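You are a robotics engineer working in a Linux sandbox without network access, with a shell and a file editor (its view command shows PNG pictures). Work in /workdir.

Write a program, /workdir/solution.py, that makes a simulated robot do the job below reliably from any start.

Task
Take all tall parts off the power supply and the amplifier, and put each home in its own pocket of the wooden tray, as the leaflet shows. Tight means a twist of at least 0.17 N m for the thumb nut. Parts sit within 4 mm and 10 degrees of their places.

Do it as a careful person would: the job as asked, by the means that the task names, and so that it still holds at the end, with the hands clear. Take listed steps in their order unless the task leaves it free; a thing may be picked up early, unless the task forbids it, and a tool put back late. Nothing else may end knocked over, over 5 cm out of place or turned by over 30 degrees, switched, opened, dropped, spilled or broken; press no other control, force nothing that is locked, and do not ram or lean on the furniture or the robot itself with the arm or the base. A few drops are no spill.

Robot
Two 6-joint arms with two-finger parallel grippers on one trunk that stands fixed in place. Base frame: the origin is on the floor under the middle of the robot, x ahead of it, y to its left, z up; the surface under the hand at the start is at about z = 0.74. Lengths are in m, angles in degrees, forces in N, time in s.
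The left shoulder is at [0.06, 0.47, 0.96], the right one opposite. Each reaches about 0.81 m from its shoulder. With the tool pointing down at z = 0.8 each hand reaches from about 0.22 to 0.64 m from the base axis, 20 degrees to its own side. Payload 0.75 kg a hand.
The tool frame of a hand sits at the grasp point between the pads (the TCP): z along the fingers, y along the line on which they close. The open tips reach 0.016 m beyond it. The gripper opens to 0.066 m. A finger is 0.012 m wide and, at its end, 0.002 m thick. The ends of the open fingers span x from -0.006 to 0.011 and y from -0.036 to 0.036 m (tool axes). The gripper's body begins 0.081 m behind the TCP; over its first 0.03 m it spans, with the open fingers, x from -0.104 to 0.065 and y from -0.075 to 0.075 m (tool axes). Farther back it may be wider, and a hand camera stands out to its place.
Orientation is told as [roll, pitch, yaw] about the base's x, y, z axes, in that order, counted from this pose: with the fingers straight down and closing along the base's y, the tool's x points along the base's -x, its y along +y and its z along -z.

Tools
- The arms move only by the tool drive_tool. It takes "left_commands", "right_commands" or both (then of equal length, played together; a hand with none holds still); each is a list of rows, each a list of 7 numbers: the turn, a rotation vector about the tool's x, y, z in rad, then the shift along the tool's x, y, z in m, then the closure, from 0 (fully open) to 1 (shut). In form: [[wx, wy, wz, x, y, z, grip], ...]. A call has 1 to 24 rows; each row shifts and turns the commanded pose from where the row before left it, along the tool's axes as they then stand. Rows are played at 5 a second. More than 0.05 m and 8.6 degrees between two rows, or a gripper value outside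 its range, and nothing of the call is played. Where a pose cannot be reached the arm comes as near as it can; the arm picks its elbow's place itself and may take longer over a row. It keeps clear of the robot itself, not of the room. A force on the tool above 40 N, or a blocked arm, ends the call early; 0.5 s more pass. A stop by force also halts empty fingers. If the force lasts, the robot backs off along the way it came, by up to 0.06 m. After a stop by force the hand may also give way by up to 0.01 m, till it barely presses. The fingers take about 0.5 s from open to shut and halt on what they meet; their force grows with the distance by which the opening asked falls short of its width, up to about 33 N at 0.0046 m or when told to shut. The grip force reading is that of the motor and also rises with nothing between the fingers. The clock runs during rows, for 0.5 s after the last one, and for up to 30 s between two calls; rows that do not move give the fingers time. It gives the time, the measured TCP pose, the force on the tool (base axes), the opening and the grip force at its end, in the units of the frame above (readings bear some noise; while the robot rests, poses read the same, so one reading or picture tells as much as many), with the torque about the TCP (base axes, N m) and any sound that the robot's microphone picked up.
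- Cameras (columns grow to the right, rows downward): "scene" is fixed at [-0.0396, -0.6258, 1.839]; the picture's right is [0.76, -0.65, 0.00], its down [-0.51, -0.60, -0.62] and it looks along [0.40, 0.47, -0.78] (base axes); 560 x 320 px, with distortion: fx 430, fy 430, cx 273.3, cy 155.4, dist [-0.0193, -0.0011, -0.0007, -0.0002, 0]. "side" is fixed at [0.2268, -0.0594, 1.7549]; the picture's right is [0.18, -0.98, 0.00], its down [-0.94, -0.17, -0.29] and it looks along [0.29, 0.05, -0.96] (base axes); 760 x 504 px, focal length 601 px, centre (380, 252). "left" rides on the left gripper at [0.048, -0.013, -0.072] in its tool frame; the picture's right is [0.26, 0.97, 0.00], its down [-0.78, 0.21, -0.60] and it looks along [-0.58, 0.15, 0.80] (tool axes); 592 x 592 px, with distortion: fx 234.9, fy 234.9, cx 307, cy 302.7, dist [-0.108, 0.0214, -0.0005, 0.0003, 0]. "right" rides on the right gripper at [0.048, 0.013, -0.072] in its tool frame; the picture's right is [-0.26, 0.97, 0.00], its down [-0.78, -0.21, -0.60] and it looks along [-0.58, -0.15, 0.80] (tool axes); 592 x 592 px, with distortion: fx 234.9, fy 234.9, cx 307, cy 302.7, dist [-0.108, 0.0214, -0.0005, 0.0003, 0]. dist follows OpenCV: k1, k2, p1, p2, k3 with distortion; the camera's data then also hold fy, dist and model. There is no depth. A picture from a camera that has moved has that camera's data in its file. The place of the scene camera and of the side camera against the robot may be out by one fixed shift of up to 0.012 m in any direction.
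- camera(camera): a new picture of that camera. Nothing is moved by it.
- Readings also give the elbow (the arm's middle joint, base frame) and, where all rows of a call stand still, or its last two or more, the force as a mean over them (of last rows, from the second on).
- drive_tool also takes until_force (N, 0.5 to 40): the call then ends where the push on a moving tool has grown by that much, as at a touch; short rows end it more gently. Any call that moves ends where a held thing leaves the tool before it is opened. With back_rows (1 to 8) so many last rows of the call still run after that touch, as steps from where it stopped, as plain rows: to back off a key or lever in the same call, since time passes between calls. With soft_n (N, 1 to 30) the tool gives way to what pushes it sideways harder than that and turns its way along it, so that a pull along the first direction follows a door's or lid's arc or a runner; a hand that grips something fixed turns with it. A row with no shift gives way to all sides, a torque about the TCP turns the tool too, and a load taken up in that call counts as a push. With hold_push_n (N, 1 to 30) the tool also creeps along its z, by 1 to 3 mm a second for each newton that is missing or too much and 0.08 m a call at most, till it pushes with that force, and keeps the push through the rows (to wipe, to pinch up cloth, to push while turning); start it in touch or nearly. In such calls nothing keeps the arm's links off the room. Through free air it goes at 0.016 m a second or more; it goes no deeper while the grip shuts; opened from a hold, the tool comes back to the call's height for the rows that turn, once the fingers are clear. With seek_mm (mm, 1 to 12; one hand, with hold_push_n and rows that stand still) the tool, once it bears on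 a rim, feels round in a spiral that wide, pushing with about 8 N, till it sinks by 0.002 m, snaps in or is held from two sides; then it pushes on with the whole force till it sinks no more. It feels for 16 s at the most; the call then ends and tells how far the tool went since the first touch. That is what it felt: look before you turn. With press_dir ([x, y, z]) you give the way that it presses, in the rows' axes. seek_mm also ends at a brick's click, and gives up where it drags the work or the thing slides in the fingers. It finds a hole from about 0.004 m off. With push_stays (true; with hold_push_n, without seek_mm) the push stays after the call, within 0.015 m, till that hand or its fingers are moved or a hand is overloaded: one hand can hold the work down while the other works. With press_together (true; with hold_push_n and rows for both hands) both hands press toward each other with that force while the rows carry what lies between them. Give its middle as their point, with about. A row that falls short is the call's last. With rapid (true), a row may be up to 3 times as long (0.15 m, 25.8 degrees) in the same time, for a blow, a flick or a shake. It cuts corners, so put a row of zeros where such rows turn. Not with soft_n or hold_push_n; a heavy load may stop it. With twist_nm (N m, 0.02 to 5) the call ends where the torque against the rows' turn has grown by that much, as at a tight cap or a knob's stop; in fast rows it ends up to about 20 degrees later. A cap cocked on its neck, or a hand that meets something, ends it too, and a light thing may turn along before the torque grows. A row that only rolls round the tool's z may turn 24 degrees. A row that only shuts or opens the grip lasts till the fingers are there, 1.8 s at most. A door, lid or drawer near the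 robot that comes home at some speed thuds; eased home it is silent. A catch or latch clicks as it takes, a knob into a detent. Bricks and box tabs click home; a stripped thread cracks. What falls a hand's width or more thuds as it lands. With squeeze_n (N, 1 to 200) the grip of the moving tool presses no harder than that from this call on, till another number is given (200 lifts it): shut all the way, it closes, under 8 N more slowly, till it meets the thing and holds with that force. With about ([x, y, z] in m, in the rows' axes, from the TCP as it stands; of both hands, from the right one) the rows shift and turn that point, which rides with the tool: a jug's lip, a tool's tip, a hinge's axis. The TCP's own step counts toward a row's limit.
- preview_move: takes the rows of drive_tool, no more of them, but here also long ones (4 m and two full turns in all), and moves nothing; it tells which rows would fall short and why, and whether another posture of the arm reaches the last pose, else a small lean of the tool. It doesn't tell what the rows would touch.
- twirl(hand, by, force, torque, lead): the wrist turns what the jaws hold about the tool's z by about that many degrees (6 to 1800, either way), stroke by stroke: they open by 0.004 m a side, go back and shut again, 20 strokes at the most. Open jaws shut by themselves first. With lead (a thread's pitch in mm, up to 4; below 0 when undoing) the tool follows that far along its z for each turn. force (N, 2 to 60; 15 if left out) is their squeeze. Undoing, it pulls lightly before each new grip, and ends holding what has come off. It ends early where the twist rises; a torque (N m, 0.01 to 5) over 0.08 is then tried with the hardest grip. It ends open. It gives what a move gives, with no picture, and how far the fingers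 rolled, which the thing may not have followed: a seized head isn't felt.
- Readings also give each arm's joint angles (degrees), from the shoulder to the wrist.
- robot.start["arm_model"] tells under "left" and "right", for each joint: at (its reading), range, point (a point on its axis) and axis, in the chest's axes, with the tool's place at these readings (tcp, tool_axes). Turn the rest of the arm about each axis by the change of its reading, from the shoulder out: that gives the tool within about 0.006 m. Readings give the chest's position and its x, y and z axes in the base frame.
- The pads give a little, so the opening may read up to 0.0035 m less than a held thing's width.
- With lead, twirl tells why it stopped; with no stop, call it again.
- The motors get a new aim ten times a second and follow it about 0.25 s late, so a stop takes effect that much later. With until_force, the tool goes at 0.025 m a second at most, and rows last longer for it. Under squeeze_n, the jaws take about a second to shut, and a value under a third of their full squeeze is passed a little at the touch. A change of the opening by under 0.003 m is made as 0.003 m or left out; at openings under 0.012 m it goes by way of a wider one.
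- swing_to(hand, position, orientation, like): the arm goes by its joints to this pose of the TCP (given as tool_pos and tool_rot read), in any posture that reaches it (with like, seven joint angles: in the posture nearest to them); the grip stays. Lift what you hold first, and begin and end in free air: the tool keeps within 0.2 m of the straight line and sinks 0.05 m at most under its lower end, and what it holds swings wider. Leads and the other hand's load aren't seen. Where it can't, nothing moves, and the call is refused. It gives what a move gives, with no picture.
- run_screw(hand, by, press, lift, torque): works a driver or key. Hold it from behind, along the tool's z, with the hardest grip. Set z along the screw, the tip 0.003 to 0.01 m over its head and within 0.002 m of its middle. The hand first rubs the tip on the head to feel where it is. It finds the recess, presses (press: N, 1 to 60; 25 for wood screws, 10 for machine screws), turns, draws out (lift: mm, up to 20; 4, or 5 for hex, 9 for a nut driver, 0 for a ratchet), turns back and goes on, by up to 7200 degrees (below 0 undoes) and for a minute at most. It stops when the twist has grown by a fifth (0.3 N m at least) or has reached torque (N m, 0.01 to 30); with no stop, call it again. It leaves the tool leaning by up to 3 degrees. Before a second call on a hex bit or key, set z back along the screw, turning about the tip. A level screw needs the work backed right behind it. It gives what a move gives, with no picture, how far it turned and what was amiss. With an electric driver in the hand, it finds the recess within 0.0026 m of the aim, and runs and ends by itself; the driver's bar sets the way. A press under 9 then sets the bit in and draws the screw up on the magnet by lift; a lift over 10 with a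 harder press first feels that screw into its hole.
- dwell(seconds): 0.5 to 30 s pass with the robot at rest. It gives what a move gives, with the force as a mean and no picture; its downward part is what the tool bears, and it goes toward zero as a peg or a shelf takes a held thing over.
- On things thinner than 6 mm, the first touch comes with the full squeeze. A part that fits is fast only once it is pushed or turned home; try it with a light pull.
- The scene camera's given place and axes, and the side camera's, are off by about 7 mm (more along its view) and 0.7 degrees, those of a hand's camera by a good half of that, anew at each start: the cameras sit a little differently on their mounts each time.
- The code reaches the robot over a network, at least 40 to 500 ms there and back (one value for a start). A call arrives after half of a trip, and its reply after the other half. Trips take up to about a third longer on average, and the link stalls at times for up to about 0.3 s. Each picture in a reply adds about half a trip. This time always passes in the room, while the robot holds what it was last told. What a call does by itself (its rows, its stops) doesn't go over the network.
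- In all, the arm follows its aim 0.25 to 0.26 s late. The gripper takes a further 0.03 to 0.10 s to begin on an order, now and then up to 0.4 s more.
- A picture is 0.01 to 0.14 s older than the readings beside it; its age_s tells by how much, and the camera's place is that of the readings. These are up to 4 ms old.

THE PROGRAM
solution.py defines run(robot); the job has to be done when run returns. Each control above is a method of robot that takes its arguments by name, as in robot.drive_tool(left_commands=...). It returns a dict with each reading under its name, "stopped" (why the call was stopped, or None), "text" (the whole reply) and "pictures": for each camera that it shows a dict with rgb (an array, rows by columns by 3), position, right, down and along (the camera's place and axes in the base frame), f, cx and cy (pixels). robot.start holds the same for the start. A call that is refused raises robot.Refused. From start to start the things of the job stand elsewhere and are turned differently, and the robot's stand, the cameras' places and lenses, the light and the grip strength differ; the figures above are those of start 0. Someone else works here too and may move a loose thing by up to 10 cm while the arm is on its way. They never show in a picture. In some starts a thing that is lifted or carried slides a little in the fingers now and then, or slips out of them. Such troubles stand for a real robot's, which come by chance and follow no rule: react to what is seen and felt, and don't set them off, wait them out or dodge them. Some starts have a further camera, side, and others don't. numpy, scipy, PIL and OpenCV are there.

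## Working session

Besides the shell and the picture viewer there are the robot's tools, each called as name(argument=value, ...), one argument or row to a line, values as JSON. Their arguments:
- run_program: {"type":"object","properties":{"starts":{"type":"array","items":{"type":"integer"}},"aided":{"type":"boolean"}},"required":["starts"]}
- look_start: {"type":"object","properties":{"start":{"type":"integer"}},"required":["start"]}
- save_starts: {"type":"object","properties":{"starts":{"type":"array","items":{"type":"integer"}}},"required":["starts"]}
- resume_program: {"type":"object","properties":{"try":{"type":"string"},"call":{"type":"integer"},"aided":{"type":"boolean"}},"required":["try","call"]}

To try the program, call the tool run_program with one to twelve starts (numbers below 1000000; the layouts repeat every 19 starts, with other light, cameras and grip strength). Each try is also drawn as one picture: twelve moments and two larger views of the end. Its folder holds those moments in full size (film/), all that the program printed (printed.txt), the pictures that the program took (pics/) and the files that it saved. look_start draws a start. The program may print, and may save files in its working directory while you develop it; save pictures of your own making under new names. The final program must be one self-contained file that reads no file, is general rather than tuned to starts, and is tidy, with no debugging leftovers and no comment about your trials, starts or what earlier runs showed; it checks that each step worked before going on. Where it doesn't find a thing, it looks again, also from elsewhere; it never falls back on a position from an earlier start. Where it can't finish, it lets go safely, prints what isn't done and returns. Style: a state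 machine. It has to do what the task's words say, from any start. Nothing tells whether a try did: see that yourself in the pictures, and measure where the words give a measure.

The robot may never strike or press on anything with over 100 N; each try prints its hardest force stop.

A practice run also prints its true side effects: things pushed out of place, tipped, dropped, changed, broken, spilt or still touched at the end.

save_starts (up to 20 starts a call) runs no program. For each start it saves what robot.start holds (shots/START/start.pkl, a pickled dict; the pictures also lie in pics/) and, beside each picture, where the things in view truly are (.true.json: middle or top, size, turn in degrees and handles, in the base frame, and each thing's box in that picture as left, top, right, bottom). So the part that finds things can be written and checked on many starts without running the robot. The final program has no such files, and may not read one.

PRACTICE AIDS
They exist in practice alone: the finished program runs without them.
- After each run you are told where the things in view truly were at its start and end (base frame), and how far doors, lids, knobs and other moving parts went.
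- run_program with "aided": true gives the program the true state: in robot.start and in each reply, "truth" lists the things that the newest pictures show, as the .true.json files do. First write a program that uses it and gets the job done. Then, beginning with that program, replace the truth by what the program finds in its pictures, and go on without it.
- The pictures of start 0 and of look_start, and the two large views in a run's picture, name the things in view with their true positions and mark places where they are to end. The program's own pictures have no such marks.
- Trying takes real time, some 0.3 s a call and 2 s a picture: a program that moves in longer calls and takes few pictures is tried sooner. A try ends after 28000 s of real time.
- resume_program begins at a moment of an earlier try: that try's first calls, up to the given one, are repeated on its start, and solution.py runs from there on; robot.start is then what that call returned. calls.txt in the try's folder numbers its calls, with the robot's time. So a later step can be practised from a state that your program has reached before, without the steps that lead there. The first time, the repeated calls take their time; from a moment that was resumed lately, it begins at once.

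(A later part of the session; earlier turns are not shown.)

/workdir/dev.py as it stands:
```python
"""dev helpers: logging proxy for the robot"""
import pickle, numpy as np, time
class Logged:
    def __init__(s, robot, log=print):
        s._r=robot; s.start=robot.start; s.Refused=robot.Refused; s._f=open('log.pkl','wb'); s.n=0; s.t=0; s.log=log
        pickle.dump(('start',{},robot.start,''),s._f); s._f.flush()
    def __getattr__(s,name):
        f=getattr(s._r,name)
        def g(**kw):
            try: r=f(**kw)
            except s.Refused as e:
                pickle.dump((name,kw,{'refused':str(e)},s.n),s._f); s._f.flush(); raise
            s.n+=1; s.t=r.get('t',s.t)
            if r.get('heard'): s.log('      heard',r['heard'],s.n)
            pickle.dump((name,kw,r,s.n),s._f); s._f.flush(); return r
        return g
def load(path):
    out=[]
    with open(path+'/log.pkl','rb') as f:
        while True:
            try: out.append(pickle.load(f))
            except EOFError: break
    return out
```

```bash
cd /workdir && cat src/d_arm.py src/e_plan.py
```

```text
# ---------------------------------------------------------------- driving an arm

FIRM_GRIP = 30


class Trouble(Exception):
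    """A step didn't work."""


def usual_lag(q, way):
    """How far each joint rests from its command after moving this way, for its friction."""
    load = gravity_torques(q)[1]
    forth = (-0.15, 0.3 + 0.12 * (load - 8.3), -0.05, -0.2, -0.2, -0.2)
    back = (0.17, 2.3 + 0.27 * (load - 7), 0.8, 0.15, 0.2, 0.2)
    return np.where(way > 0, forth, back) * DEG


def subdivided(a, b, shift, turn):
    """Joint angles from a to b, in steps that move the tool no farther than this."""
    marks = [forward(a + (b - a) * share) for share in np.linspace(0, 1, 7)]
    n = max(1, math.ceil(6 * max(max(np.divide(gap_between(A, B), (shift, turn))) for A, B in zip(marks, marks[1:]))))
    return [a + (b - a) * (k + 1) / n for k in range(n)]


@dataclass
class Hold:
    """What a hand holds: the kind of part, the tool's pose on it and the fingers' opening."""
    kind: Kind
    grasp: np.ndarray
    gap: float


class Arm:
    """Drives one arm to true poses, making up for its joints' offsets and friction."""
    AT_REST = np.array([0.02, 0.02, 0.04, 0.12, 0.12, 0.2]) * DEG
    LEARNING = np.array([0.3, 0.6, 0.4, 0.1, 0.1, 0.1])

    def __init__(self, robot, hand, calibration):
        self.robot, self.hand, self.calibration = robot, hand, calibration
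        self.shoulder = pose(None, calibration.shoulders[hand])
        self.closure, self.command, self.known, self.hold = 0.0, None, False, None
        self.parking = False
        self.way, self.bias = np.ones(6), {1: np.zeros(6), -1: np.zeros(6)}
        self.take(robot.start)
        camera = View(robot.start["pictures"][hand]).pose
        self.given_mount = inv(self.shoulder @ forward(self.q)) @ camera

    def take(self, reply):
        turn = Rotation.from_euler("xyz", reply[self.hand + "_tool_rot"], degrees=True).as_matrix()
        self.q = backward(inv(self.shoulder) @ pose(turn @ FINGERS_DOWN, reply[self.hand + "_tool_pos"]))
        self.gap = reply[self.hand + "_finger_gap"]

    @property
    def tool(self):
        return self.calibration.tool(self.hand, self.q)

    @property
    def holding(self):
        return self.hold is not None and abs(self.gap - self.hold.gap) < 5 * MM

    def points(self, gap=None):
        """Points on the hand and on what it holds."""
        fingers = both_fingers(self.gap if gap is None else gap)
        load = [apply(inv(self.hold.grasp), self.hold.kind.cloud)] if self.hold else []
        return np.concatenate([fingers, BODY_POINTS] + load)

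    def joints(self, T):
        return self.calibration.joints(self.hand, T)

    def picture(self):
        view = View(self.robot.camera(camera=self.hand)["pictures"][self.hand])
        self.q = view.q = backward(inv(self.shoulder) @ view.pose @ inv(self.given_mount))
        view.hand, view.gap = self.hand, self.gap
        self.place_view(view)
        return view

    def place_view(self, view):
        view.tool = self.calibration.tool(self.hand, view.q)
        view.pose = view.tool @ self.calibration.mount(self.hand)
        view.fingers = [(body, view.tool @ pose(None, (0, s * view.gap / 2, 0)), 1.5 * MM)
                        for s in (1, -1) for body in FINGER_BODIES[s]]

    def lag(self, q):
        return usual_lag(q, self.way) + np.where(self.way > 0, self.bias[1], self.bias[-1])

    def neutral(self):
        """The command under which the arm is least apt to creep from where it stands."""
        return self.q - sum(usual_lag(self.q, np.full(6, way)) + self.bias[way] for way in (1, -1)) / 2

    def regain_command(self):
        """Gives the arm a known command again, about where it stands; for free air only."""
        command = self.neutral()
        T, s = self.shoulder @ forward(command), -SIDE[self.hand]
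        like = np.array([s * command[0], command[1], 0, command[2], s * command[3], command[4], s * command[5]])
        angles = Rotation.from_matrix(T[:3, :3] @ FINGERS_DOWN).as_euler("xyz", degrees=True)
        self.take(self.robot.swing_to(hand=self.hand, position=T[:3, 3].tolist(), orientation=angles.tolist(),
                                      like=(like / DEG).tolist()))
        self.command, self.known = command, True

    def play(self, commands, **options):
        """Plays one row for each set of commanded joint angles."""
        rows, before = [], self.command
        for command in commands:
            for q in subdivided(before, command, 0.048, 8.3 * DEG):
                twist = twist_of(inv(forward(before)) @ forward(q))
                rows.append([*twist[3:].tolist(), *twist[:3].tolist(), self.closure])
                before = q
        for part in np.array_split(rows, math.ceil(len(rows) / 24)):
            reply = self.robot.drive_tool(**{self.hand + "_commands": part.tolist()}, **options)
            self.take(reply)
            if reply["stopped"]:
                self.command, self.known = self.q, False
                raise Trouble(reply["stopped"])
        self.command = before
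        if self.hold and not self.holding:
            raise Trouble(f"the {self.hold.kind.name} left the {self.hand} hand")

    def follow(self, path, free=True):
        """Follows joint angles, commanding each joint as far ahead as its friction holds it back.
        In free air the lag that is left is learnt."""
        commands, command, reached, moved = [], self.command, self.q, np.zeros(6, bool)
        for q in path:
            moving = np.abs(q - reached) > self.AT_REST
            self.way = np.where(moving, np.sign(q - reached), self.way)
            if not commands:
                commands.append(np.where(moving, reached - self.lag(reached), command))
            command = np.where(moving, q - self.lag(q), command)
            reached, moved = np.where(moving, q, reached), moved | moving
            commands.append(command)
        self.play(commands + [command] * 2)
        if free:
            surprise = np.clip(self.q - self.command - self.lag(self.q), -0.6 * DEG, 0.6 * DEG)
            for way in (1, -1):
                self.bias[way] += surprise * self.LEARNING * (moved & (self.way == way))

    def line(self, start, goal, step):
        n = max(1, math.ceil(max(np.divide(gap_between(start, goal), (step, 6 * DEG)))))
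        return [self.joints(between(start, goal, (k + 1) / n)) for k in range(n)]

    def move(self, goal, step=0.012, free=True):
        self.follow(self.line(self.tool, goal, step), free)

    def miss(self, goal, point):
        """Where a point that rides with the tool is, less where it should be."""
        return apply(self.tool, point) - apply(goal, point)

    def settle(self, goal, point, across, height, tries=4):
        for _ in range(tries):
            miss = self.miss(goal, point)
            if np.linalg.norm(miss[:2]) < across and abs(miss[2]) < height:
                return
            self.move(goal)

    def open(self, gap):
        self.closure, self.hold = float(np.clip(1 - gap / FULL_GAP, 0, 1)), None
        self.play([self.neutral()])

    def shut(self):
        self.closure = 1.0
        self.play([self.neutral()] * 2, squeeze_n=FIRM_GRIP)


# ---------------------------------------------------------------- the bench and what lies on it

@dataclass(eq=False)
class Part:
    """A part, placed against a landmark.  It is 'mounted', 'loose', 'held', 'lost' or 'home'."""
    kind: Kind
    base: str
    local: np.ndarray
    state: str
    pocket: tuple = None
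    tries: int = 0


# The table, in millimetres: how far its front edge lies before the boards' middles, its depth and its width.
TABLE_FRONT, TABLE_DEPTH, TABLE_WIDTH = 165, 650, 1200


class Bench:
    def __init__(self, calibration):
        self.calibration = calibration
        self.parts = [Part(KINDS[name], board, pose(None, np.array(at) * MM), "mounted")
                      for board, seats in SEATS.items() for name, *at in seats]
        self.parts.append(Part(KINDS["cover"], "supply", np.eye(4), "lost"))
        self.leaflet = None

    def pose_of(self, part):
        return self.calibration.landmark(part.base) @ part.local

    def base_at(self, point):
        """The landmark that something at this point moves with."""
        on_tray = apply(inv(self.calibration.landmark("tray")), point)
        if (np.abs(on_tray[:2]) < np.array(TRAY_SIZE[:2]) * MM / 2).all():
            return "tray"
        return BOARD_OF["left" if point[1] > 0 else "right"]

    def put(self, part, T, state, pocket=None):
        part.base, part.state, part.pocket = self.base_at(apply(T, part.kind.middle)), state, pocket
        part.local = inv(self.calibration.landmark(part.base)) @ T

    def bodies(self, but=None):
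        """Everything that stands on the bench, as (body, pose, margin)."""
        standing = [part for part in self.parts if part is not but and part.state in ("mounted", "loose", "home")]
        return ([(body, self.pose_of(part), MM) for part in standing for body in part.kind.shape.bodies]
                + [(body, self.calibration.landmark("supply"), -0.5 * MM) for body in STUDS])

    def is_free(self, part):
        return part.state != "mounted" or not any(
            other.kind.name == HELD_BY.get(part.kind.name) and other.state == "mounted" for other in self.parts)

    def free_pockets(self, part):
        return [pocket for pocket in POCKETS[part.kind.name]
                if all(other is part or other.pocket != pocket for other in self.parts)]

    def home(self, pocket):
        return self.calibration.landmark("tray") @ pose(None, (pocket[0] * MM, pocket[1] * MM, -POCKET_DEPTH))

    def table(self):
        """The middle of the table's front edge; the boards are screwed down at a set distance from it."""
        left, right = (self.calibration.landmark(BOARD_OF[hand])[:3, 3] for hand in HANDS)
        middle = flat_pose(*(left + right)[:2] / 2, TABLE_Z, math.atan2(right[0] - left[0], left[1] - right[1]))
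        return middle @ pose(None, (-TABLE_FRONT * MM, 0, 0))


class Relief:
    """The bench as a map of heights with a cell for each square millimetre."""
    CORNER, CELLS = np.array([0.15, -0.75]), (850, 1500)

    def __init__(self, bench, but=None):
        self.heights = np.full(self.CELLS, TABLE_Z - 0.05, np.float32)
        self.widened = {0: self.heights}
        landmark = bench.calibration.landmark
        self.lay(bench.table(), (TABLE_DEPTH / 2, 0, TABLE_DEPTH, TABLE_WIDTH), 0)
        for board in SEATS:
            self.lay(landmark(board), (0, 0, 24, 248), -1)
            self.lay(landmark(board), (0, 0, *BOARD_SIZE), 1)
        self.lay(landmark("tray"), (0, 0, *TRAY_SIZE[:2]), 0)
        for pocket in ALL_POCKETS:
            self.lay(landmark("tray"), pocket, -POCKET_DEPTH / MM)
        things = [apply(T, body.corners) for body, T, _ in bench.bodies(but)]
        if bench.leaflet is not None:
            _, _, (depth, half, height), _ = LEAFLET_CORNERS
            things += [apply(bench.leaflet, box_corners((x, depth + 20), (-half - 6, half + 6),
                                                        [min(1.05, (x + 22) / depth) * height]))
                       for x in np.arange(-8, depth, 8)]
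        for corners in sorted(things, key=lambda corners: corners[:, 2].max()):
            self.paint(corners)

    def lay(self, T, patch, height):
        x, y, width, depth = patch
        self.paint(apply(T, box_corners((x - width / 2, x + width / 2), (y - depth / 2, y + depth / 2), [height])))

    def paint(self, corners):
        outline = cv2.convexHull(((corners[:, :2] - self.CORNER) / MM)[:, ::-1].round().astype(np.int32))
        cv2.fillConvexPoly(self.heights, outline, float(corners[:, 2].max()))

    def cells(self, points):
        cell = np.clip((points[..., :2] - self.CORNER) / MM + 0.5, 0, np.array(self.CELLS) - 1).astype(np.int32)
        return cell[..., 0], cell[..., 1]

    def under(self, points, margin=0):
        """The greatest height within margin (in millimetres) of each point."""
        if margin not in self.widened:
            disc = cv2.getStructuringElement(cv2.MORPH_ELLIPSE, (2 * margin + 1,) * 2)
            self.widened[margin] = cv2.dilate(self.heights, disc)
        return self.widened[margin][self.cells(points)]

    def room(self, poses, points, margin):
        """For each pose, how high the lowest of the points stands above the map."""
        world = points @ poses[:, :3, :3].transpose(0, 2, 1) + poses[:, None, :3, 3]
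        return (world[..., 2] - self.under(world, margin)).min(1)

    def level_spots(self, patch=30):
        """The roomiest point of each patch of bare table or tray top, and the room round it."""
        level = (np.abs(self.heights - TABLE_Z) < 1e-4) | (np.abs(self.heights - TRAY_Z) < 1e-4)
        level &= cv2.morphologyEx(self.heights, cv2.MORPH_GRADIENT, np.ones((3, 3))) < 1e-4
        room = cv2.distanceTransform(level.astype(np.uint8), cv2.DIST_L2, 5) * MM
        spots = []
        for i, j in itertools.product(*(range(0, n, patch) for n in self.CELLS)):
            part = room[i:i + patch, j:j + patch]
            cell = tuple(np.add(np.unravel_index(part.argmax(), part.shape), (i, j)))
            if room[cell] > 8 * MM:
                spots.append((np.r_[self.CORNER + np.array(cell) * MM, self.heights[cell]], room[cell]))
        return spots


# ---------------------------------------------------------------- planning

BITE = 3 * MM
PINCH = FINGER_TIP - UP * BITE
PLAY = 4 * MM
LONGEST_FALL = 3.8 * MM
RELAY_COST = 2.5


@dataclass
class Leg:
    """One carry: the tool's pose on the part, and the part's pose at the end."""
    cost: float
    hand: str
    grasp: np.ndarray
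    width: float
    goal: np.ndarray
    pocket: tuple = None


@dataclass
class Grasps:
    """poses[i, j] is the tool in the part's frame; those of one i differ by the part's symmetry."""
    poses: np.ndarray
    widths: np.ndarray
    costs: np.ndarray


@functools.cache
def grasps_of(kind):
    poses, widths, costs = [], [], []
    for rank, (heading, width, height) in enumerate(kind.grips):
        for flip, lean in itertools.product((0, 180) if kind.symmetry == 1 else (0,), range(-170, 181, 10)):
            R = tool_rotation((heading + flip) * DEG, lean * DEG)
            poses.append(kind.turns @ pose(R, UP * height * MM - R @ PINCH))
            widths.append(width * MM)
            costs.append(0.5 * rank)
    return Grasps(np.array(poses), np.array(widths), np.array(costs))


def fall_into_pocket(grasp):
    """How far above a pocket's floor a part hangs when the fingertips meet the tray."""
    return max(0.0, POCKET_DEPTH - apply(grasp, both_fingers(0.02))[:, 2].min())


def posture_costs(shoulder, poses):
    """How awkward each tool pose is for an arm; infinite where it can't be taken and left upward."""
    R = poses[:, :3, :3]
    wrist = poses[:, :3, 3] - R[:, :, 2] * HAND_LENGTH - shoulder
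    reach = np.maximum(np.linalg.norm(wrist, axis=1), np.linalg.norm(wrist + UP * 0.05, axis=1))
    lean = np.arccos(np.clip(-R[:, 2, 2], -1, 1))
    costs = np.full(len(poses), np.inf)
    possible = np.flatnonzero((reach < 0.597) & (reach > 0.25) & (lean < 56 * DEG))
    q = backward(pose(None, -shoulder) @ poses[possible]).T
    within = (np.abs(q[3]) < 100 * DEG) & (q[4] > 22 * DEG) & (q[4] < 118 * DEG) & (np.abs(q[5]) < 160 * DEG)
    cost = ((lean[possible] / (32 * DEG)) ** 2 + (np.maximum(reach[possible] - 0.572, 0) / 0.018) ** 2
            + 0.5 * (q[5] / math.pi) ** 2 + 0.6 * (q[3] / (90 * DEG)) ** 2 + 3 * np.maximum(q[4] - 105 * DEG, 0))
    costs[possible] = np.where(within, cost, np.inf)
    return costs


def crowding_costs(relief, poses, width):
    """How near the hand comes to other things in each pose; infinite where it would touch."""
    fingers, costs = both_fingers(min(FULL_GAP, width + 2 * PLAY)), np.zeros(len(poses))
    for points, margin, height, cost in ((BODY_POINTS, 4, 3, np.inf), (fingers, 2, -0.3, np.inf),
                                         (fingers, 4, -0.3, 0.8), (fingers, 8, -0.3, 0.2),
                                         (BODY_POINTS, 8, 7, 0.8), (BODY_POINTS, 16, 12, 0.3)):
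        clear = np.flatnonzero(np.isfinite(costs))
        costs[clear] += np.where(relief.room(poses[clear], points, margin) < height * MM, cost, 0)
    return costs


class Planner:
    """Finds a part's next carry: home if one grasp serves at both ends, else to a put-down
    from where the other hand or another grasp takes it on."""

    def __init__(self, bench, part):
        self.bench, self.part, self.kind = bench, part, part.kind
        self.relief = Relief(bench, but=part)
        self.start = bench.pose_of(part)
        self.grasps = grasps_of(self.kind)
        self.pockets = bench.free_pockets(part)
        self.homes = np.array([bench.home(pocket) for pocket in self.pockets])

    def costs(self, places, grasps, in_pocket=False):
        """Costs as [hand, place, sort of grasp, symmetric turn]."""
        if len(places) > 100:
            return np.concatenate([self.costs(places[k:k + 100], grasps) for k in range(0, len(places), 100)], 1)
        poses, own = places[:, None, None] @ grasps.poses, grasps.costs / 2
        if in_pocket:
            falls = np.array([fall_into_pocket(turned[0]) for turned in grasps.poses])
            poses[..., 2, 3] += falls[:, None]
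            own = own + np.where(falls < LONGEST_FALL, (falls / (3 * MM)) ** 2, np.inf)
        costs = np.array([posture_costs(self.bench.calibration.shoulders[hand], poses.reshape(-1, 4, 4))
                          for hand in HANDS]).reshape(2, *poses.shape[:3])
        for width in np.unique(grasps.widths):
            which = np.isfinite(costs).any(0) & (grasps.widths == width)[:, None]
            costs[:, which] += crowding_costs(self.relief, poses[which], width)
        return costs + own[:, None]

    def put_downs(self):
        """Resting poses on free, level places, and how risky each is."""
        upright = tilt_of(self.start) < 25 * DEG
        attitudes = self.kind.attitudes((15 if upright else 30) * DEG, upright)
        attitudes = attitudes[attitudes[:, 2, 2] > -0.5]
        shoulders, table = np.array(list(self.bench.calibration.shoulders.values())), inv(self.bench.table())
        places, risks = [], []
        for spot, room in self.relief.level_spots():
            reaches = np.linalg.norm((shoulders - spot)[:, :2], axis=1)
            shared, roomy = reaches.max() < 0.7, reaches.min() < 0.66 and room > 0.04
            if shared or (roomy and not upright):
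                there = pose(None, spot) @ attitudes
                points = self.kind.cloud @ there[:, :3, :3].transpose(0, 2, 1) + there[:, None, :3, 3]
                level = ((self.relief.under(points, 4) < spot[2] + 1e-4)
                         & (self.relief.under(points) > spot[2] - 1e-4)).all(1)
                edge = apply(table, points)[..., 0].min(1)
                risk = (np.maximum(1 - edge / 0.015, 0) + 0.5 * np.exp(-edge / 0.04) + 0.2 * (spot[2] > TABLE_Z + MM)
                        + 0.4 * (self.relief.under(points, 8) > spot[2] + MM).any(1))
                places += list(there[level & (edge > 3 * MM)])
                risks += list(risk[level & (edge > 3 * MM)])
        return np.array(places).reshape(-1, 4, 4), np.array(risks)

    def relays(self):
        """The put-downs, their costs for each grasp, and the cost of getting home from each."""
        places, risks = self.put_downs()
        there = self.costs(places, self.grasps)
        each = there.min(3)
        holding = direct = self.costs(self.homes, self.grasps, True).min((1, 3))
        for _ in range(4):
            onward = (each + holding[:, None]).min((0, 2)) + risks + RELAY_COST
            holding = np.minimum(direct, (each + onward[:, None]).min(1, initial=np.inf))
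        return places, there, onward

    def cheapest(self, grasps, pick, places, there, onward, pockets=None):
        total = pick.min(3) + there.min(3) + onward[:, None]
        h, k, i = np.unravel_index(total.argmin(), total.shape)
        grasp, at_goal = (grasps.poses[i, costs.argmin()] for costs in (pick[h, 0, i], there[h, k, i]))
        return Leg(total[h, k, i], HANDS[h], grasp, grasps.widths[i], places[k] @ at_goal @ inv(grasp),
                   pockets and pockets[k])

    def plan(self, held=None):
        """The best leg; with held, the best one for the hand and grasp of that leg."""
        if held:
            grasps = Grasps(self.kind.turns[None] @ held.grasp, np.array([held.width]), np.zeros(1))
            pick = np.full((2, 1, *grasps.poses.shape[:2]), np.inf)
            pick[HANDS.index(held.hand), 0, 0, 0] = 0
        else:
            grasps = self.grasps
            pick = self.costs(self.start[None], grasps)
            if self.kind.name == "nut" and self.part.state == "mounted":
                pick[:, :, grasps.poses[:, 0, 2, 2] > -0.999] = np.inf
        leg = self.cheapest(grasps, pick, self.homes, self.costs(self.homes, grasps, True), np.zeros(1), self.pockets)
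        if leg.cost > RELAY_COST + 1 and np.isfinite(pick).any():
            places, there, onward = self.relays
            if len(places):
                relay = self.cheapest(grasps, pick, places, self.costs(places, grasps) if held else there, onward)
                leg = min(leg, relay, key=lambda option: option.cost)
        return leg
```

```bash
cd /workdir && cat src/f_job.py src/g_states.py; cat xdev.py
```

```text
# ---------------------------------------------------------------- moving about and looking

def mirrored(hand, x, y, z, heading, lean):
    """A tool pose that is given for the left hand, or its mirror image for the right."""
    s = SIDE[hand]
    return pose(tool_rotation(s * heading * DEG, lean * DEG), (x, s * y, z))


def within_reach(arm, T, reach=0.597):
    """The pose drawn in toward the shoulder, if the arm can't stretch to it."""
    wrist = T[:3, 3] - T[:3, 2] * HAND_LENGTH - arm.shoulder[:3, 3]
    share = math.sqrt(reach ** 2 - wrist[2] ** 2) / math.hypot(wrist[0], wrist[1])
    return shifted(T, np.array([wrist[0], wrist[1], 0]) * min(0, share - 1))


PARKED = (0.33, 0.42, 0.96, 0, 15)
LOOKOUTS = {
    "tray": [(0.41, 0.06, 0.95, -5, 25), (0.45, 0.1, 0.97, -35, 20), (0.36, 0.0, 0.99, -15, 20)],
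    "board": [(0.44, 0.34, 0.95, 0, 22), (0.48, 0.3, 0.97, 20, 15), (0.4, 0.42, 0.99, -20, 20)],
}
# Poses for calibrating, as offsets from a landmark's middle.
TRAY_VIEWS = [(-0.02, 0.15, 0.11, -75, 5), (0.0, 0.02, 0.1, -40, 38), (-0.07, 0.13, 0.1, 15, 12),
              (-0.09, 0.04, 0.11, -110, 10)]
BOARD_VIEWS = [(0.05, 0.0, 0.13, 0, 5), (0.01, -0.05, 0.13, -80, 10), (0.0, 0.05, 0.13, 70, 10)]
SURE = 0.38


class Workplace:
    """The robot at its bench."""

    def __init__(self, robot):
        chest = np.array(robot.start["chest position"])
        self.calibration = Calibration({hand: (chest + robot.start["arm_model"][hand]["point"][1]).round(3)
                                        for hand in HANDS})
        self.arms = {hand: Arm(robot, hand, self.calibration) for hand in HANDS}
        self.bench = Bench(self.calibration)
        self.found = set()

    # ------------------------------------------------------------ moving

    def travel(self, arm, goal):
        """Goes up, across and down, no higher than it takes to clear everything."""
        if not arm.known:
            arm.regain_command()
        other = self.arms[OTHER[arm.hand]]
        if other.known and gap_between(other.tool, mirrored(other.hand, *PARKED))[0] > 0.05 and not arm.parking:
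            self.park(other)
        start, points = arm.tool, arm.points()
        relief = Relief(self.bench) if self.found == set(LANDMARKS) else None
        low = min(start[2, 3], goal[2, 3])
        for rise in np.arange(0, 0.2, 0.008):
            up, down = (within_reach(arm, raised(T, max(0, low + rise - T[2, 3]))) for T in (start, goal))
            across = subdivided(arm.joints(up), arm.joints(down), 0.012, 3 * DEG)
            poses = np.array([up] + [self.calibration.tool(arm.hand, q) for q in across])
            if relief is None or relief.room(poses, points, 14).min() > 12 * MM:
                break
        path = arm.line(start, up, 0.015) + [arm.joints(up)] if gap_between(start, up)[0] > MM else []
        path += subdivided(arm.joints(up), arm.joints(down), 0.035, 7.5 * DEG)
        path += [arm.joints(down)] + arm.line(down, goal, 0.015) if gap_between(down, goal)[0] > MM else []
        arm.follow(path)

    def park(self, arm):
        arm.parking = True
        self.travel(arm, mirrored(arm.hand, *PARKED))
        arm.parking = False

    def above(self, arm, T, least, gap=None):
        """The pose raised by least or more, till the hand is clear of everything."""
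        room = Relief(self.bench).room(T[None], arm.points(gap), 14)[0]
        return within_reach(arm, raised(T, max(least, 14 * MM - room)))

    # ------------------------------------------------------------ landmarks

    def learn_fingers(self, arm, view):
        seen, spread = self.calibration.expect(arm.hand, view.q, "fingers")
        view.fingers = []
        fit = search([(view, [])], finger_shape(view.gap), view.pose @ seen, spread)
        if fit.support > 0.55:
            self.calibration.learn(arm.hand, view.q, "fingers", inv(view.pose) @ fit.pose, fit.information)
        arm.place_view(view)

    def learn_landmark(self, arm, view, name):
        """True if the landmark is where it is expected, False if it isn't, None if it is out of sight."""
        bodies = self.bench.bodies() if self.found == set(LANDMARKS) else []
        if arm.hold:
            bodies += [(body, view.tool @ inv(arm.hold.grasp), 2 * MM) for body in arm.hold.kind.shape.bodies]
        seen, spread = self.calibration.expect(arm.hand, view.q, name)
        if len(view.visible(LANDMARKS[name], view.pose @ seen, bodies)) < 50:
            return None
        fit = search([(view, bodies)], LANDMARKS[name], view.pose @ seen, spread)
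        if fit.support < SURE or fit.count < 40:
            return False
        self.calibration.learn(arm.hand, view.q, name, inv(view.pose) @ fit.pose, fit.information)
        arm.place_view(view)
        return True

    def look(self, arm):
        """Takes a picture and learns from the landmarks in it."""
        view = arm.picture()
        view.landmarks = {name: self.learn_landmark(arm, view, name)
                          for name in ("tray", BOARD_OF[arm.hand]) if name in self.found}
        return view

    def discover(self, view, name):
        """Searches a whole picture for a landmark."""
        if name == "tray":
            middle, size, yaws = (0.5, 0.0), (0.5, 0.5), np.r_[-132:-47:4, 48:133:4]
        else:
            middle, size, yaws = (0.5, 0.345 * SIDE[view.hand]), (0.45, 0.4), np.r_[-110:-69:4]
        _, guess = match_plan(view, name, middle, size, yaws * DEG)
        fit = search([(view, [])], LANDMARKS[name], guess, spread_of([4, 4, 7], [2.2, 2.2, 1.2]), tries=8)
        return fit if fit.support > SURE and fit.count > 80 else None

    def find_landmark(self, arm, name):
        """Looks for a landmark from one lookout after another."""
        for lookout in LOOKOUTS["tray" if name == "tray" else "board"]:
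            self.travel(arm, mirrored(arm.hand, *lookout))
            view = arm.picture()
            if not any(entry[0] == arm.hand for entry in self.calibration.history):
                self.learn_fingers(arm, view)
            fit = self.discover(view, name)
            if fit:
                if name not in self.found or self.found == set(LANDMARKS):
                    self.calibration.set_landmark(name, fit.pose, 0.05, 6 * DEG)
                    self.found.add(name)
                self.calibration.learn(arm.hand, view.q, name, inv(view.pose) @ fit.pose, fit.information)
                return view
        raise Trouble(f"the {name} wasn't found")

    def calibrate(self, arm, name, offsets):
        """Finds a landmark and looks at it from all sides; gives the views."""
        views = [self.find_landmark(arm, name)]
        for offset in offsets:
            self.calibration.reconsider()
            middle = self.calibration.landmark(name)[:3, 3]
            self.travel(arm, within_reach(arm, shifted(mirrored(arm.hand, *offset), middle)))
            views.append(self.look(arm))
        self.calibration.reconsider()
        return views

    def sights(self, views, but=None):
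        """The views as the calibration now places them, each with what may stand in its way."""
        for view in views:
            self.arms[view.hand].place_view(view)
        return [(view, self.bench.bodies(but)) for view in views]

    def find_leaflet(self, views):
        guess = flat_pose(0.69, 0.0, TABLE_Z, 0.0)
        sights = sorted(self.sights(views), key=lambda sight: -len(sight[0].visible(LEAFLET, guess, [])))[:6]
        spread = spread_of([25, 35, 0], [0, 0, 7])[:, [0, 1, 5]]
        rough = [search([sight], LEAFLET, guess, spread).pose for sight in sights[:3]]
        fit = max((refine(sights, LEAFLET, T, spread, reaches=(9, 6, 4, 3, 2)) for T in rough),
                  key=lambda fit: fit.support)
        return fit.pose if fit.support > 0.3 else None

    # ------------------------------------------------------------ parts

    def fit_part(self, part, views, guess, shift, turn):
        """The part's best fit near a guess; shift and turn are spreads along and round the base's axes."""
        spread = spread_of(shift, turn, pose(guess[:3, :3].T, part.kind.middle))
        return search(self.sights(views, part), part.kind.shape, guess, spread)

    def fit_held(self, arm, view, shift, turn):
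        """The held part's best fit; shift and turn are spreads along and round the tool's axes."""
        spread = spread_of(shift, turn, arm.hold.grasp @ pose(None, PINCH))
        return search([(view, [])], arm.hold.kind.shape, view.tool @ inv(arm.hold.grasp), spread)

    def viewpoints(self, point, count):
        """An arm, and poses from which its camera sees a point from sides as far apart as may be."""
        turns = np.array([tool_rotation(heading * DEG, lean * DEG) for heading in range(-180, 180, 20)
                          for lean in (0, 15, 30, 45)])
        poses = np.array([pose(R, point - R[:, 2] * distance) for R in turns for distance in (0.1, 0.13, 0.18)])
        room = Relief(self.bench).room(poses, np.r_[both_fingers(FULL_GAP), BODY_POINTS], 14)
        free = (room > 20 * MM) & (poses[:, 2, 3] > TABLE_Z + 0.095)
        far = 8 * np.linalg.norm(poses[:, :3, 3] - point, axis=1)
        costs = {hand: np.where(free, posture_costs(self.calibration.shoulders[hand], poses) + far, np.inf)
                 for hand in HANDS}
        hand = min(HANDS, key=lambda hand: np.minimum(np.sort(costs[hand])[:40], 20).sum())
        bearings, cost, chosen = unit((poses @ camera_mount(hand))[:, :3, 3] - point), costs[hand], []
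        while len(chosen) < count and np.isfinite(cost).any():
            chosen.append(poses[cost.argmin()])
            cost = cost + 5 * np.exp(-(np.linalg.norm(bearings - bearings[cost.argmin()], axis=1) / 0.45) ** 2)
        return self.arms[hand], chosen

    def look_round(self, point, count=3):
        arm, poses = self.viewpoints(point, count)
        views = []
        for T in poses:
            self.travel(arm, T)
            if arm.closure > 0:
                arm.open(FULL_GAP)
            views.append(self.look(arm))
        return views

    def hunt(self, part, views, middle, reach, upright_only=False):
        """The best fit of a part that lies anywhere within reach of the middle, or None."""
        kind, relief = part.kind, Relief(self.bench, but=part)
        girth = np.ptp(kind.corners, axis=0).min()
        pitch = np.clip(girth / 8, 2 * MM, 4 * MM)
        cells = np.array([(x, y, 0) for x in np.arange(-7.5, 8) for y in np.arange(-7.5, 8)]) * pitch
        steps = np.arange(-math.ceil(reach / 16 / pitch), math.ceil(reach / 16 / pitch) + 1) * 16 * pitch
        tiles = []
        for x, y in itertools.product(steps, steps):
            points = middle + (x, y, 0) + cells
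            points[:, 2] = relief.under(points, 5)
            points = points[(np.abs(points[:, 2] - TRAY_Z) < 0.013) & (math.hypot(x, y) < reach + 8 * pitch)]
            tiles += [points] if len(points) else []
        guesses = sweep(self.sights(views, part), kind.shape, kind.attitudes(15 * DEG, upright_only), tiles, pitch, 10)
        fits = [self.fit_part(part, views, T, 2.5, 5) for T in guesses]
        return max((fit for fit in fits if fit.count > 60), key=lambda fit: fit.support, default=None)


# ---------------------------------------------------------------- the job, as a state machine

State = enum.Enum("State", "SURVEY CHOOSE SEARCH REACH UNSCREW GRIP PULL CARRY SET_DOWN RELEASE "
                           "INSPECT RECOVER FINISH DONE")

MOST_TRIES = 10
SEEN = 0.3
NUT_STROKE, NUT_PITCH, MOST_STROKES = 300 * DEG, 1 * MM, 16


def squared(grasp, planned):
    """The grasp once the fingers have centred the part and turned it square to their pads."""
    about = pose(None, PINCH)
    off = twist_of(inv(planned @ about) @ grasp @ about)
    return planned @ about @ step_of(off * (1, 0, 1, 0, 1, 0)) @ inv(about)


class Job(Workplace):
    """Each state is the method of its name, which gives the next state."""

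    def __init__(self, robot):
        super().__init__(robot)
        self.refused = robot.Refused
        self.part = self.leg = self.arm = None

    def run(self):
        state = State.SURVEY
        while state is not State.DONE:
            try:
                state = getattr(self, state.name.lower())()
            except (Trouble, self.refused) as trouble:
                print(f"{state.name.lower()}: {trouble}")
                state = State.DONE if state is State.FINISH else State.RECOVER

    def survey(self):
        """Calibrates both arms and finds tray, boards, leaflet and cover."""
        for arm in self.arms.values():
            self.park(arm)
        views = {}
        for hand, arm in self.arms.items():
            views[hand] = self.calibrate(arm, "tray", TRAY_VIEWS) + self.calibrate(arm, BOARD_OF[hand], BOARD_VIEWS)
        self.bench.leaflet = self.find_leaflet(views["left"] + views["right"])
        cover = self.bench.parts[-1]
        fit = self.hunt(cover, views["left"][-4:], self.calibration.landmark("supply")[:3, 3], 0.27, True)
        if fit:
            self.bench.put(cover, fit.pose, "lost")
        return State.CHOOSE

    def choose(self):
        """Plans the next carry: of the part in hand's reach if it isn't home yet, else by the leaflet's order."""
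        order = list(KINDS.values())
        parts = [part for part in self.bench.parts
                 if part.state != "home" and part.tries < MOST_TRIES and self.bench.is_free(part)]
        parts.sort(key=lambda part: (part.state != "lost", part is not self.part, order.index(part.kind)))
        for kind, group in itertools.groupby(parts, lambda part: (part.kind, part.state)):
            group = list(group)
            if group[0].state == "lost":
                self.part = group[0]
                return State.SEARCH
            leg, part = min(((Planner(self.bench, part).plan(), part) for part in group), key=lambda o: o[0].cost)
            if np.isfinite(leg.cost):
                self.part, self.leg, self.arm = part, leg, self.arms[leg.hand]
                part.tries += 1
                return State.REACH
        return State.INSPECT

    def search(self):
        """Looks for a part whose place isn't known, first where it was last."""
        part = self.part
        part.tries += 1
        last = self.bench.pose_of(part)
        middle = np.r_[apply(last, part.kind.middle)[:2], TRAY_Z]
        views = self.look_round(middle)
        fit = self.fit_part(part, views, last, 2.5, 5)
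        if fit.support < 0.5:
            fit = self.hunt(part, views, middle, 0.1)
        if fit and fit.support > SEEN:
            self.bench.put(part, fit.pose, "loose")
        else:
            part.tries = MOST_TRIES
        return State.CHOOSE

    def reach(self):
        """Brings the hand over the part and makes sure that the part is there."""
        arm, part = self.arm, self.part
        expected = self.bench.pose_of(part)
        self.travel(arm, self.above(arm, expected @ self.leg.grasp, 0.035, FULL_GAP))
        if arm.closure > 0:
            arm.open(FULL_GAP)
        view = self.look(arm)
        expected = self.bench.pose_of(part)
        fit = self.fit_part(part, [view], expected, (1.5, 1.5, 0.4), (0.5, 0.5, 2))
        if part.state == "mounted":
            return State.UNSCREW if part.kind.name == "nut" else State.GRIP
        if fit.support < SEEN:
            part.state = "lost"
            return State.CHOOSE
        self.bench.put(part, fit.pose, "loose")
        return State.GRIP

    def close_on(self, grasp):
        """Lowers the open fingers round the part and shuts them."""
        arm, part, width = self.arm, self.part, self.leg.width
        goal = self.bench.pose_of(part) @ grasp
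        arm.move(goal, 0.006)
        arm.settle(goal, FINGER_TIP, 1.5 * MM, 1.2 * MM, 2)
        if arm.miss(goal, FINGER_TIP)[2] > 3.5 * MM:
            raise Trouble(f"the fingers didn't get down round the {part.kind.name}")
        arm.shut()
        if not -4.5 * MM < arm.gap - width < 2 * MM:
            raise Trouble(f"the fingers didn't close on the {part.kind.name}")
        arm.hold = Hold(part.kind, squared(inv(self.bench.pose_of(part)) @ arm.tool, grasp), arm.gap)

    def come_over(self, grasp):
        """Narrows the fingers and brings their tips to just above the part."""
        arm, T = self.arm, self.bench.pose_of(self.part)
        arm.open(self.leg.width + 2 * PLAY + MM)
        tips = apply(T @ grasp, both_fingers(arm.gap))[:, 2].min()
        over = raised(T @ grasp, apply(T, self.part.kind.corners)[:, 2].max() - tips + 4 * MM)
        arm.move(over)
        arm.settle(over, FINGER_TIP, 2 * MM, 3 * MM, 2)

    def grip(self):
        self.come_over(self.leg.grasp)
        self.close_on(self.leg.grasp)
        self.fit_held(self.arm, self.arm.picture(), (2.5, 0.4, 2.5), (1, 6, 1))
        return State.PULL

    def unscrew(self):
        """Turns the nut stroke by stroke, till it follows a light pull."""
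        arm, part = self.arm, self.part

        def grasp_at(spin):
            turn = arm.joints(self.bench.pose_of(part) @ self.leg.grasp)[5] - spin
            return pose(rot_z(turn)) @ self.leg.grasp

        def arc(start):
            return [arm.joints(self.bench.pose_of(part) @ grasp_at(spin))
                    for spin in np.linspace(start, -start, 38)[1:]]

        half = NUT_STROKE / 2
        self.travel(arm, self.above(arm, self.bench.pose_of(part) @ grasp_at(half), 0.02))
        self.come_over(grasp_at(half))
        for _ in range(MOST_STROKES):
            self.close_on(grasp_at(half))
            arm.follow(arc(half), free=False)
            part.local = raised(part.local, NUT_PITCH * NUT_STROKE / (2 * math.pi))
            if self.rises(arm.tool, (0.006, 0.012)):
                part.state = "held"
                return State.CARRY
            arm.play([arm.neutral()])
            arm.open(self.leg.width + 2 * PLAY + 2 * MM)
            arm.follow(arc(-half), free=False)
        raise Trouble("the nut doesn't come off")

    def rises(self, start, heights):
        """Whether the hand follows upward pulls to each of these heights."""
        for height in heights:
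            self.arm.move(raised(start, height), 0.004, free=False)
            if self.arm.tool[2, 3] - start[2, 3] < height * 0.5:
                return False
        return True

    def pull(self):
        """Draws the part straight off its seat, rocking it if it holds on."""
        arm, start = self.arm, self.arm.tool
        about = pose(None, PINCH)
        for height, rock in ((0.01, 0), (0.012, 3), (0.012, -3), (0.016, 5), (0.016, -5), (0.02, 7), (0.02, -7)):
            arm.move(raised(start @ about @ pose(rot_x(rock * DEG)) @ inv(about), height), 0.004, free=False)
            if arm.tool[2, 3] - start[2, 3] > 0.6 * height:
                self.part.state = "held"
                arm.move(self.above(arm, start, 0.02), 0.008, free=False)
                return State.CARRY
        raise Trouble(f"the {self.part.kind.name} doesn't come off")

    def carry(self):
        """Takes the part over its goal and checks the goal and how the part sits in the fingers."""
        arm = self.arm
        self.base = self.bench.base_at(self.leg.goal[:3, 3])
        if self.part.kind.name == "nut":
            self.leg.grasp = arm.hold.grasp
            self.leg = Planner(self.bench, self.part).plan(self.leg)
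            self.base = self.bench.base_at(self.leg.goal[:3, 3])
        self.local = inv(self.calibration.landmark(self.base)) @ self.leg.goal
        self.travel(arm, self.above(arm, self.leg.goal @ arm.hold.grasp, 0.025))
        view = self.look(arm)
        if view.landmarks["tray"] is False:
            self.find_landmark(arm, "tray")
            self.leg.grasp = arm.hold.grasp
            self.leg = Planner(self.bench, self.part).plan(self.leg)
            return State.CARRY
        self.fit_held(arm, view, (2.5, 0.4, 2.5), (1, 6, 1))
        return State.SET_DOWN

    def set_down(self):
        """Lowers the part till it bears; its height then tells whether it is in its pocket."""
        arm, grasp = self.arm, self.arm.hold.grasp
        depth = POCKET_DEPTH if self.leg.pocket else 0
        fall = fall_into_pocket(grasp) if self.leg.pocket else 0
        foot = inv(grasp)[:3, 3]
        for nudge in np.array([(0, 0), (0, 0), (0, 0), (1, 1), (-1, -1), (1, -1), (-1, 1), (0, 0)]) * MM:
            goal = shifted(self.calibration.landmark(self.base) @ self.local @ grasp, np.r_[nudge, 0])
            over = raised(goal, depth + 3 * MM)
            arm.move(over, 0.008)
            arm.settle(over, foot, (0.8 if depth else 2.5) * MM, 2 * MM, 2)
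            arm.move(raised(goal, fall - 3 * MM), 0.003, free=False)
            height = arm.miss(goal, foot)[2]
            if height < fall - 2 * MM:
                arm.move(raised(goal, fall - 5.5 * MM), 0.003, free=False)
            if not depth or height < (fall + depth) / 2:
                return State.RELEASE
            arm.move(raised(goal, 0.018), 0.006, free=False)
            self.fit_held(arm, self.look(arm), (2.5, 0.4, 2.5), (1, 6, 1))
        raise Trouble(f"the {self.part.kind.name} doesn't go into its pocket")

    def release(self):
        """Lets go, rises and looks whether the part stands as it should."""
        arm, part = self.arm, self.part
        arm.play([arm.neutral()])
        goal = self.calibration.landmark(self.base) @ self.local
        if not self.leg.pocket:
            goal = shifted(goal, ((arm.tool @ inv(arm.hold.grasp))[:3, 3] - goal[:3, 3]) * (1, 1, 0))
        arm.open(self.leg.width + 2 * PLAY)
        self.bench.put(part, goal, "home" if self.leg.pocket else "loose", self.leg.pocket)
        arm.move(self.above(arm, arm.tool, 0.035, FULL_GAP), 0.008)
        arm.open(FULL_GAP)
        view = self.look(arm)
        fit = self.fit_part(part, [view], self.bench.pose_of(part), (1, 1, 0.4), (0.5, 0.5, 2))
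        if fit.support < SEEN:
            part.state, part.pocket = "lost", None
        elif not self.leg.pocket:
            self.bench.put(part, fit.pose, "loose")
        return State.CHOOSE

    def inspect(self):
        return State.FINISH

    def recover(self):
        """Gets the hand clear after something went wrong."""
        arm, part = self.arm, self.part
        if arm is None:
            return State.FINISH
        if part.state == "held":
            part.tries += 1
            if arm.holding and part.tries < MOST_TRIES:
                arm.move(self.above(arm, arm.tool, 0.015), 0.008, free=False)
                return State.CARRY
            self.bench.put(part, arm.tool @ inv(arm.hold.grasp), "lost")
        elif part.state != "mounted":
            part.state, part.pocket = "lost", None
        arm.hold = None
        if arm.gap > 5 * MM:
            arm.open(arm.gap + 2 * PLAY)
        arm.move(within_reach(arm, raised(arm.tool, max(0.02, TABLE_Z + 0.11 - arm.tool[2, 3]))), 0.008, free=False)
        return State.CHOOSE

    def finish(self):
        left = [part.kind.name for part in self.bench.parts if part.state != "home"]
        print("Not in the tray: " + ", ".join(left) if left else "All parts are in their pockets.")
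        for arm in self.arms.values():
            self.park(arm)
        return State.DONE


def run(robot):
    Job(robot).run()
# ---- development wrapper: logging, snapshots, resuming
import sys,pickle,time,os,traceback,copy
sys.path.insert(0,'/workdir')
from dev import Logged
U=np.array([1e3,1e3,1e3,1/DEG,1/DEG,1/DEG])
LOG=open('log.txt','w'); J=[None]; R=[None]
def log(*a): print(*a,file=LOG,flush=True)
def r1(x): return ' '.join('%.1f'%v for v in x)
def wrap(cls,name,after):
    f=getattr(cls,name)
    def g(self,*a,**k):
        t=time.process_time(); r=f(self,*a,**k); after(self,r,time.process_time()-t,*a,**k); return r
    setattr(cls,name,g)
def tags(views): return [v.call for v in views]
_pic=Arm.picture
def picture(self):
    v=_pic(self); v.call=R[0].n; return v
Arm.picture=picture
REC=open('rec.pkl','wb')
def rec(what,**k): pickle.dump((what,k),REC); REC.flush()
def vinfo(v): return dict(call=v.call,hand=v.hand,pose=v.pose,tool=v.tool,gap=v.gap)
def a_fit_part(self,f,dt,part,views,guess,shift,turn):
    d=f.pose@pose(None,part.kind.middle); g=guess@pose(None,part.kind.middle)
    log('    fit',part.kind.name,tags(views),'%.2f'%f.support,f.count,'|',r1((d[:3,3]-g[:3,3])*1e3),'|',r1(rotvec_of(d[:3,:3]@g[:3,:3].T)/DEG))
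    rec('fit',state=J[0].now,kind=part.kind.name,index=self.bench.parts.index(part),views=[vinfo(v) for v in views],guess=guess,fit=f.pose,support=f.support,bench=bench_state(self.bench))
wrap(Workplace,'fit_part',a_fit_part)
def a_fit_held(self,f,dt,arm,view,*a):
    P=pose(None,PINCH); t=twist_of(inv(P)@inv(view.tool)@f.pose@arm.hold.grasp@P)*U
    log('    held',view.call,'%.2f'%f.support,f.count,'|',r1(t[:3]),'|',r1(t[3:]))
    rec('held',state=J[0].now,kind=arm.hold.kind.name,view=vinfo(view),grasp=arm.hold.grasp,fit=f.pose,support=f.support)
wrap(Workplace,'fit_held',a_fit_held)
def a_hunt(self,f,dt,part,views,middle,reach,*a):
    log('    hunt',part.kind.name,tags(views),'%.0fs'%dt,f and ('%.2f'%f.support,f.count,np.round(apply(f.pose,part.kind.middle),4).tolist(),'tilt %.0f yaw %.0f'%(tilt_of(f.pose)/DEG,yaw_of(f.pose)/DEG)))
    rec('hunt',kind=part.kind.name,index=self.bench.parts.index(part),views=[vinfo(v) for v in views],middle=middle,reach=reach,fit=f and f.pose,bench=bench_state(self.bench))
wrap(Workplace,'hunt',a_hunt)
_search=search
def search(sights,shape,guess,spread,*a,**k):
    f=_search(sights,shape,guess,spread,*a,**k)
    for n,s in LANDMARKS.items():
        if s is shape:
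            D=inv(sights[0][0].pose); log('      mark',n[:4],getattr(sights[0][0],'call',''),'%.2f'%f.support,f.count,r1(twist_of(inv(guess)@f.pose)*U))
    return f
_miss=Arm.miss
def a_miss(self,m,dt,goal,point): log('      miss',r1(m*1e3),'c',R[0].n)
wrap(Arm,'miss',a_miss)
def bench_state(B): return dict(x=B.calibration.x.copy(),leaflet=B.leaflet,parts=[(p.kind.name,p.base,p.local,p.state,p.pocket,p.tries) for p in B.parts])
def snapshot(job):
    return dict(cal=copy.deepcopy({k:v for k,v in job.calibration.__dict__.items()}),bench=bench_state(job.bench),part=job.part and job.bench.parts.index(job.part),
      arms={h:copy.deepcopy({k:v for k,v in a.__dict__.items() if k not in('robot','calibration','hold')}) for h,a in job.arms.items()})
def restore(job,d):
    job.calibration.__dict__.update(d['cal'])
    for h,a in d['arms'].items(): job.arms[h].__dict__.update(a)
    job.bench.leaflet=d['bench']['leaflet']; job.bench.parts=[Part(KINDS[n],*r) for n,*r in d['bench']['parts']]
    job.part=None if d['part'] is None else job.bench.parts[d['part']]; job.found=set(LANDMARKS)
def state_wrapper(name):
    f=getattr(Job,name)
    def g(self):
        self.now=name
        if name=='choose':
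            os.makedirs('snap',exist_ok=True); pickle.dump(snapshot(self),open('snap/%d.pkl'%R[0].n,'wb'))
        log(name.upper() if name=='choose' else '  '+name,R[0].n,'t %.0f'%R[0].t)
        try: r=f(self)
        except Trouble as e: log('  !!',name,self.part and self.part.kind.name,R[0].n,e); raise
        if name=='choose' and r is State.REACH:
            L=self.leg; log('  =>',self.part.kind.name,self.part.state,L.hand,'lean',round(math.atan2(-L.grasp[2,0],-L.grasp[2,2])/DEG),'cost %.1f'%L.cost,L.pocket or np.round(L.goal[:3,3],3))
        if name=='survey':
            for n in LANDMARKS: T=self.calibration.landmark(n); log('  ',n,np.round(T[:3,3],4),round(yaw_of(T)/DEG,2))
            T=self.bench.leaflet; log('   leaflet',T is not None and (np.round(T[:3,3],3),round(yaw_of(T)/DEG,1)))
        return r
    setattr(Job,name,g)
for s in State:
    if s is not State.DONE: state_wrapper(s.name.lower())
RESUME=None
def run(robot):
    t0=time.time(); robot=R[0]=Logged(robot,log)
    if RESUME:
        d=pickle.load(open('/workdir/runs/%s/snap/%d.pkl'%RESUME,'rb')); robot.n=RESUME[1]
        robot.start=dict(pickle.load(open('/workdir/runs/%s/log.pkl'%RESUME[0],'rb'))[2]); pickle.dump(('start',{},robot.start,''),open('log.pkl','wb')); robot._f=open('log.pkl','ab')
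    job=J[0]=Job(robot)
    if RESUME:
        restore(job,d); job.survey=lambda: State.CHOOSE
    try: job.run()
    finally: log('real %.0f cpu %.0f'%(time.time()-t0,time.process_time()))
```

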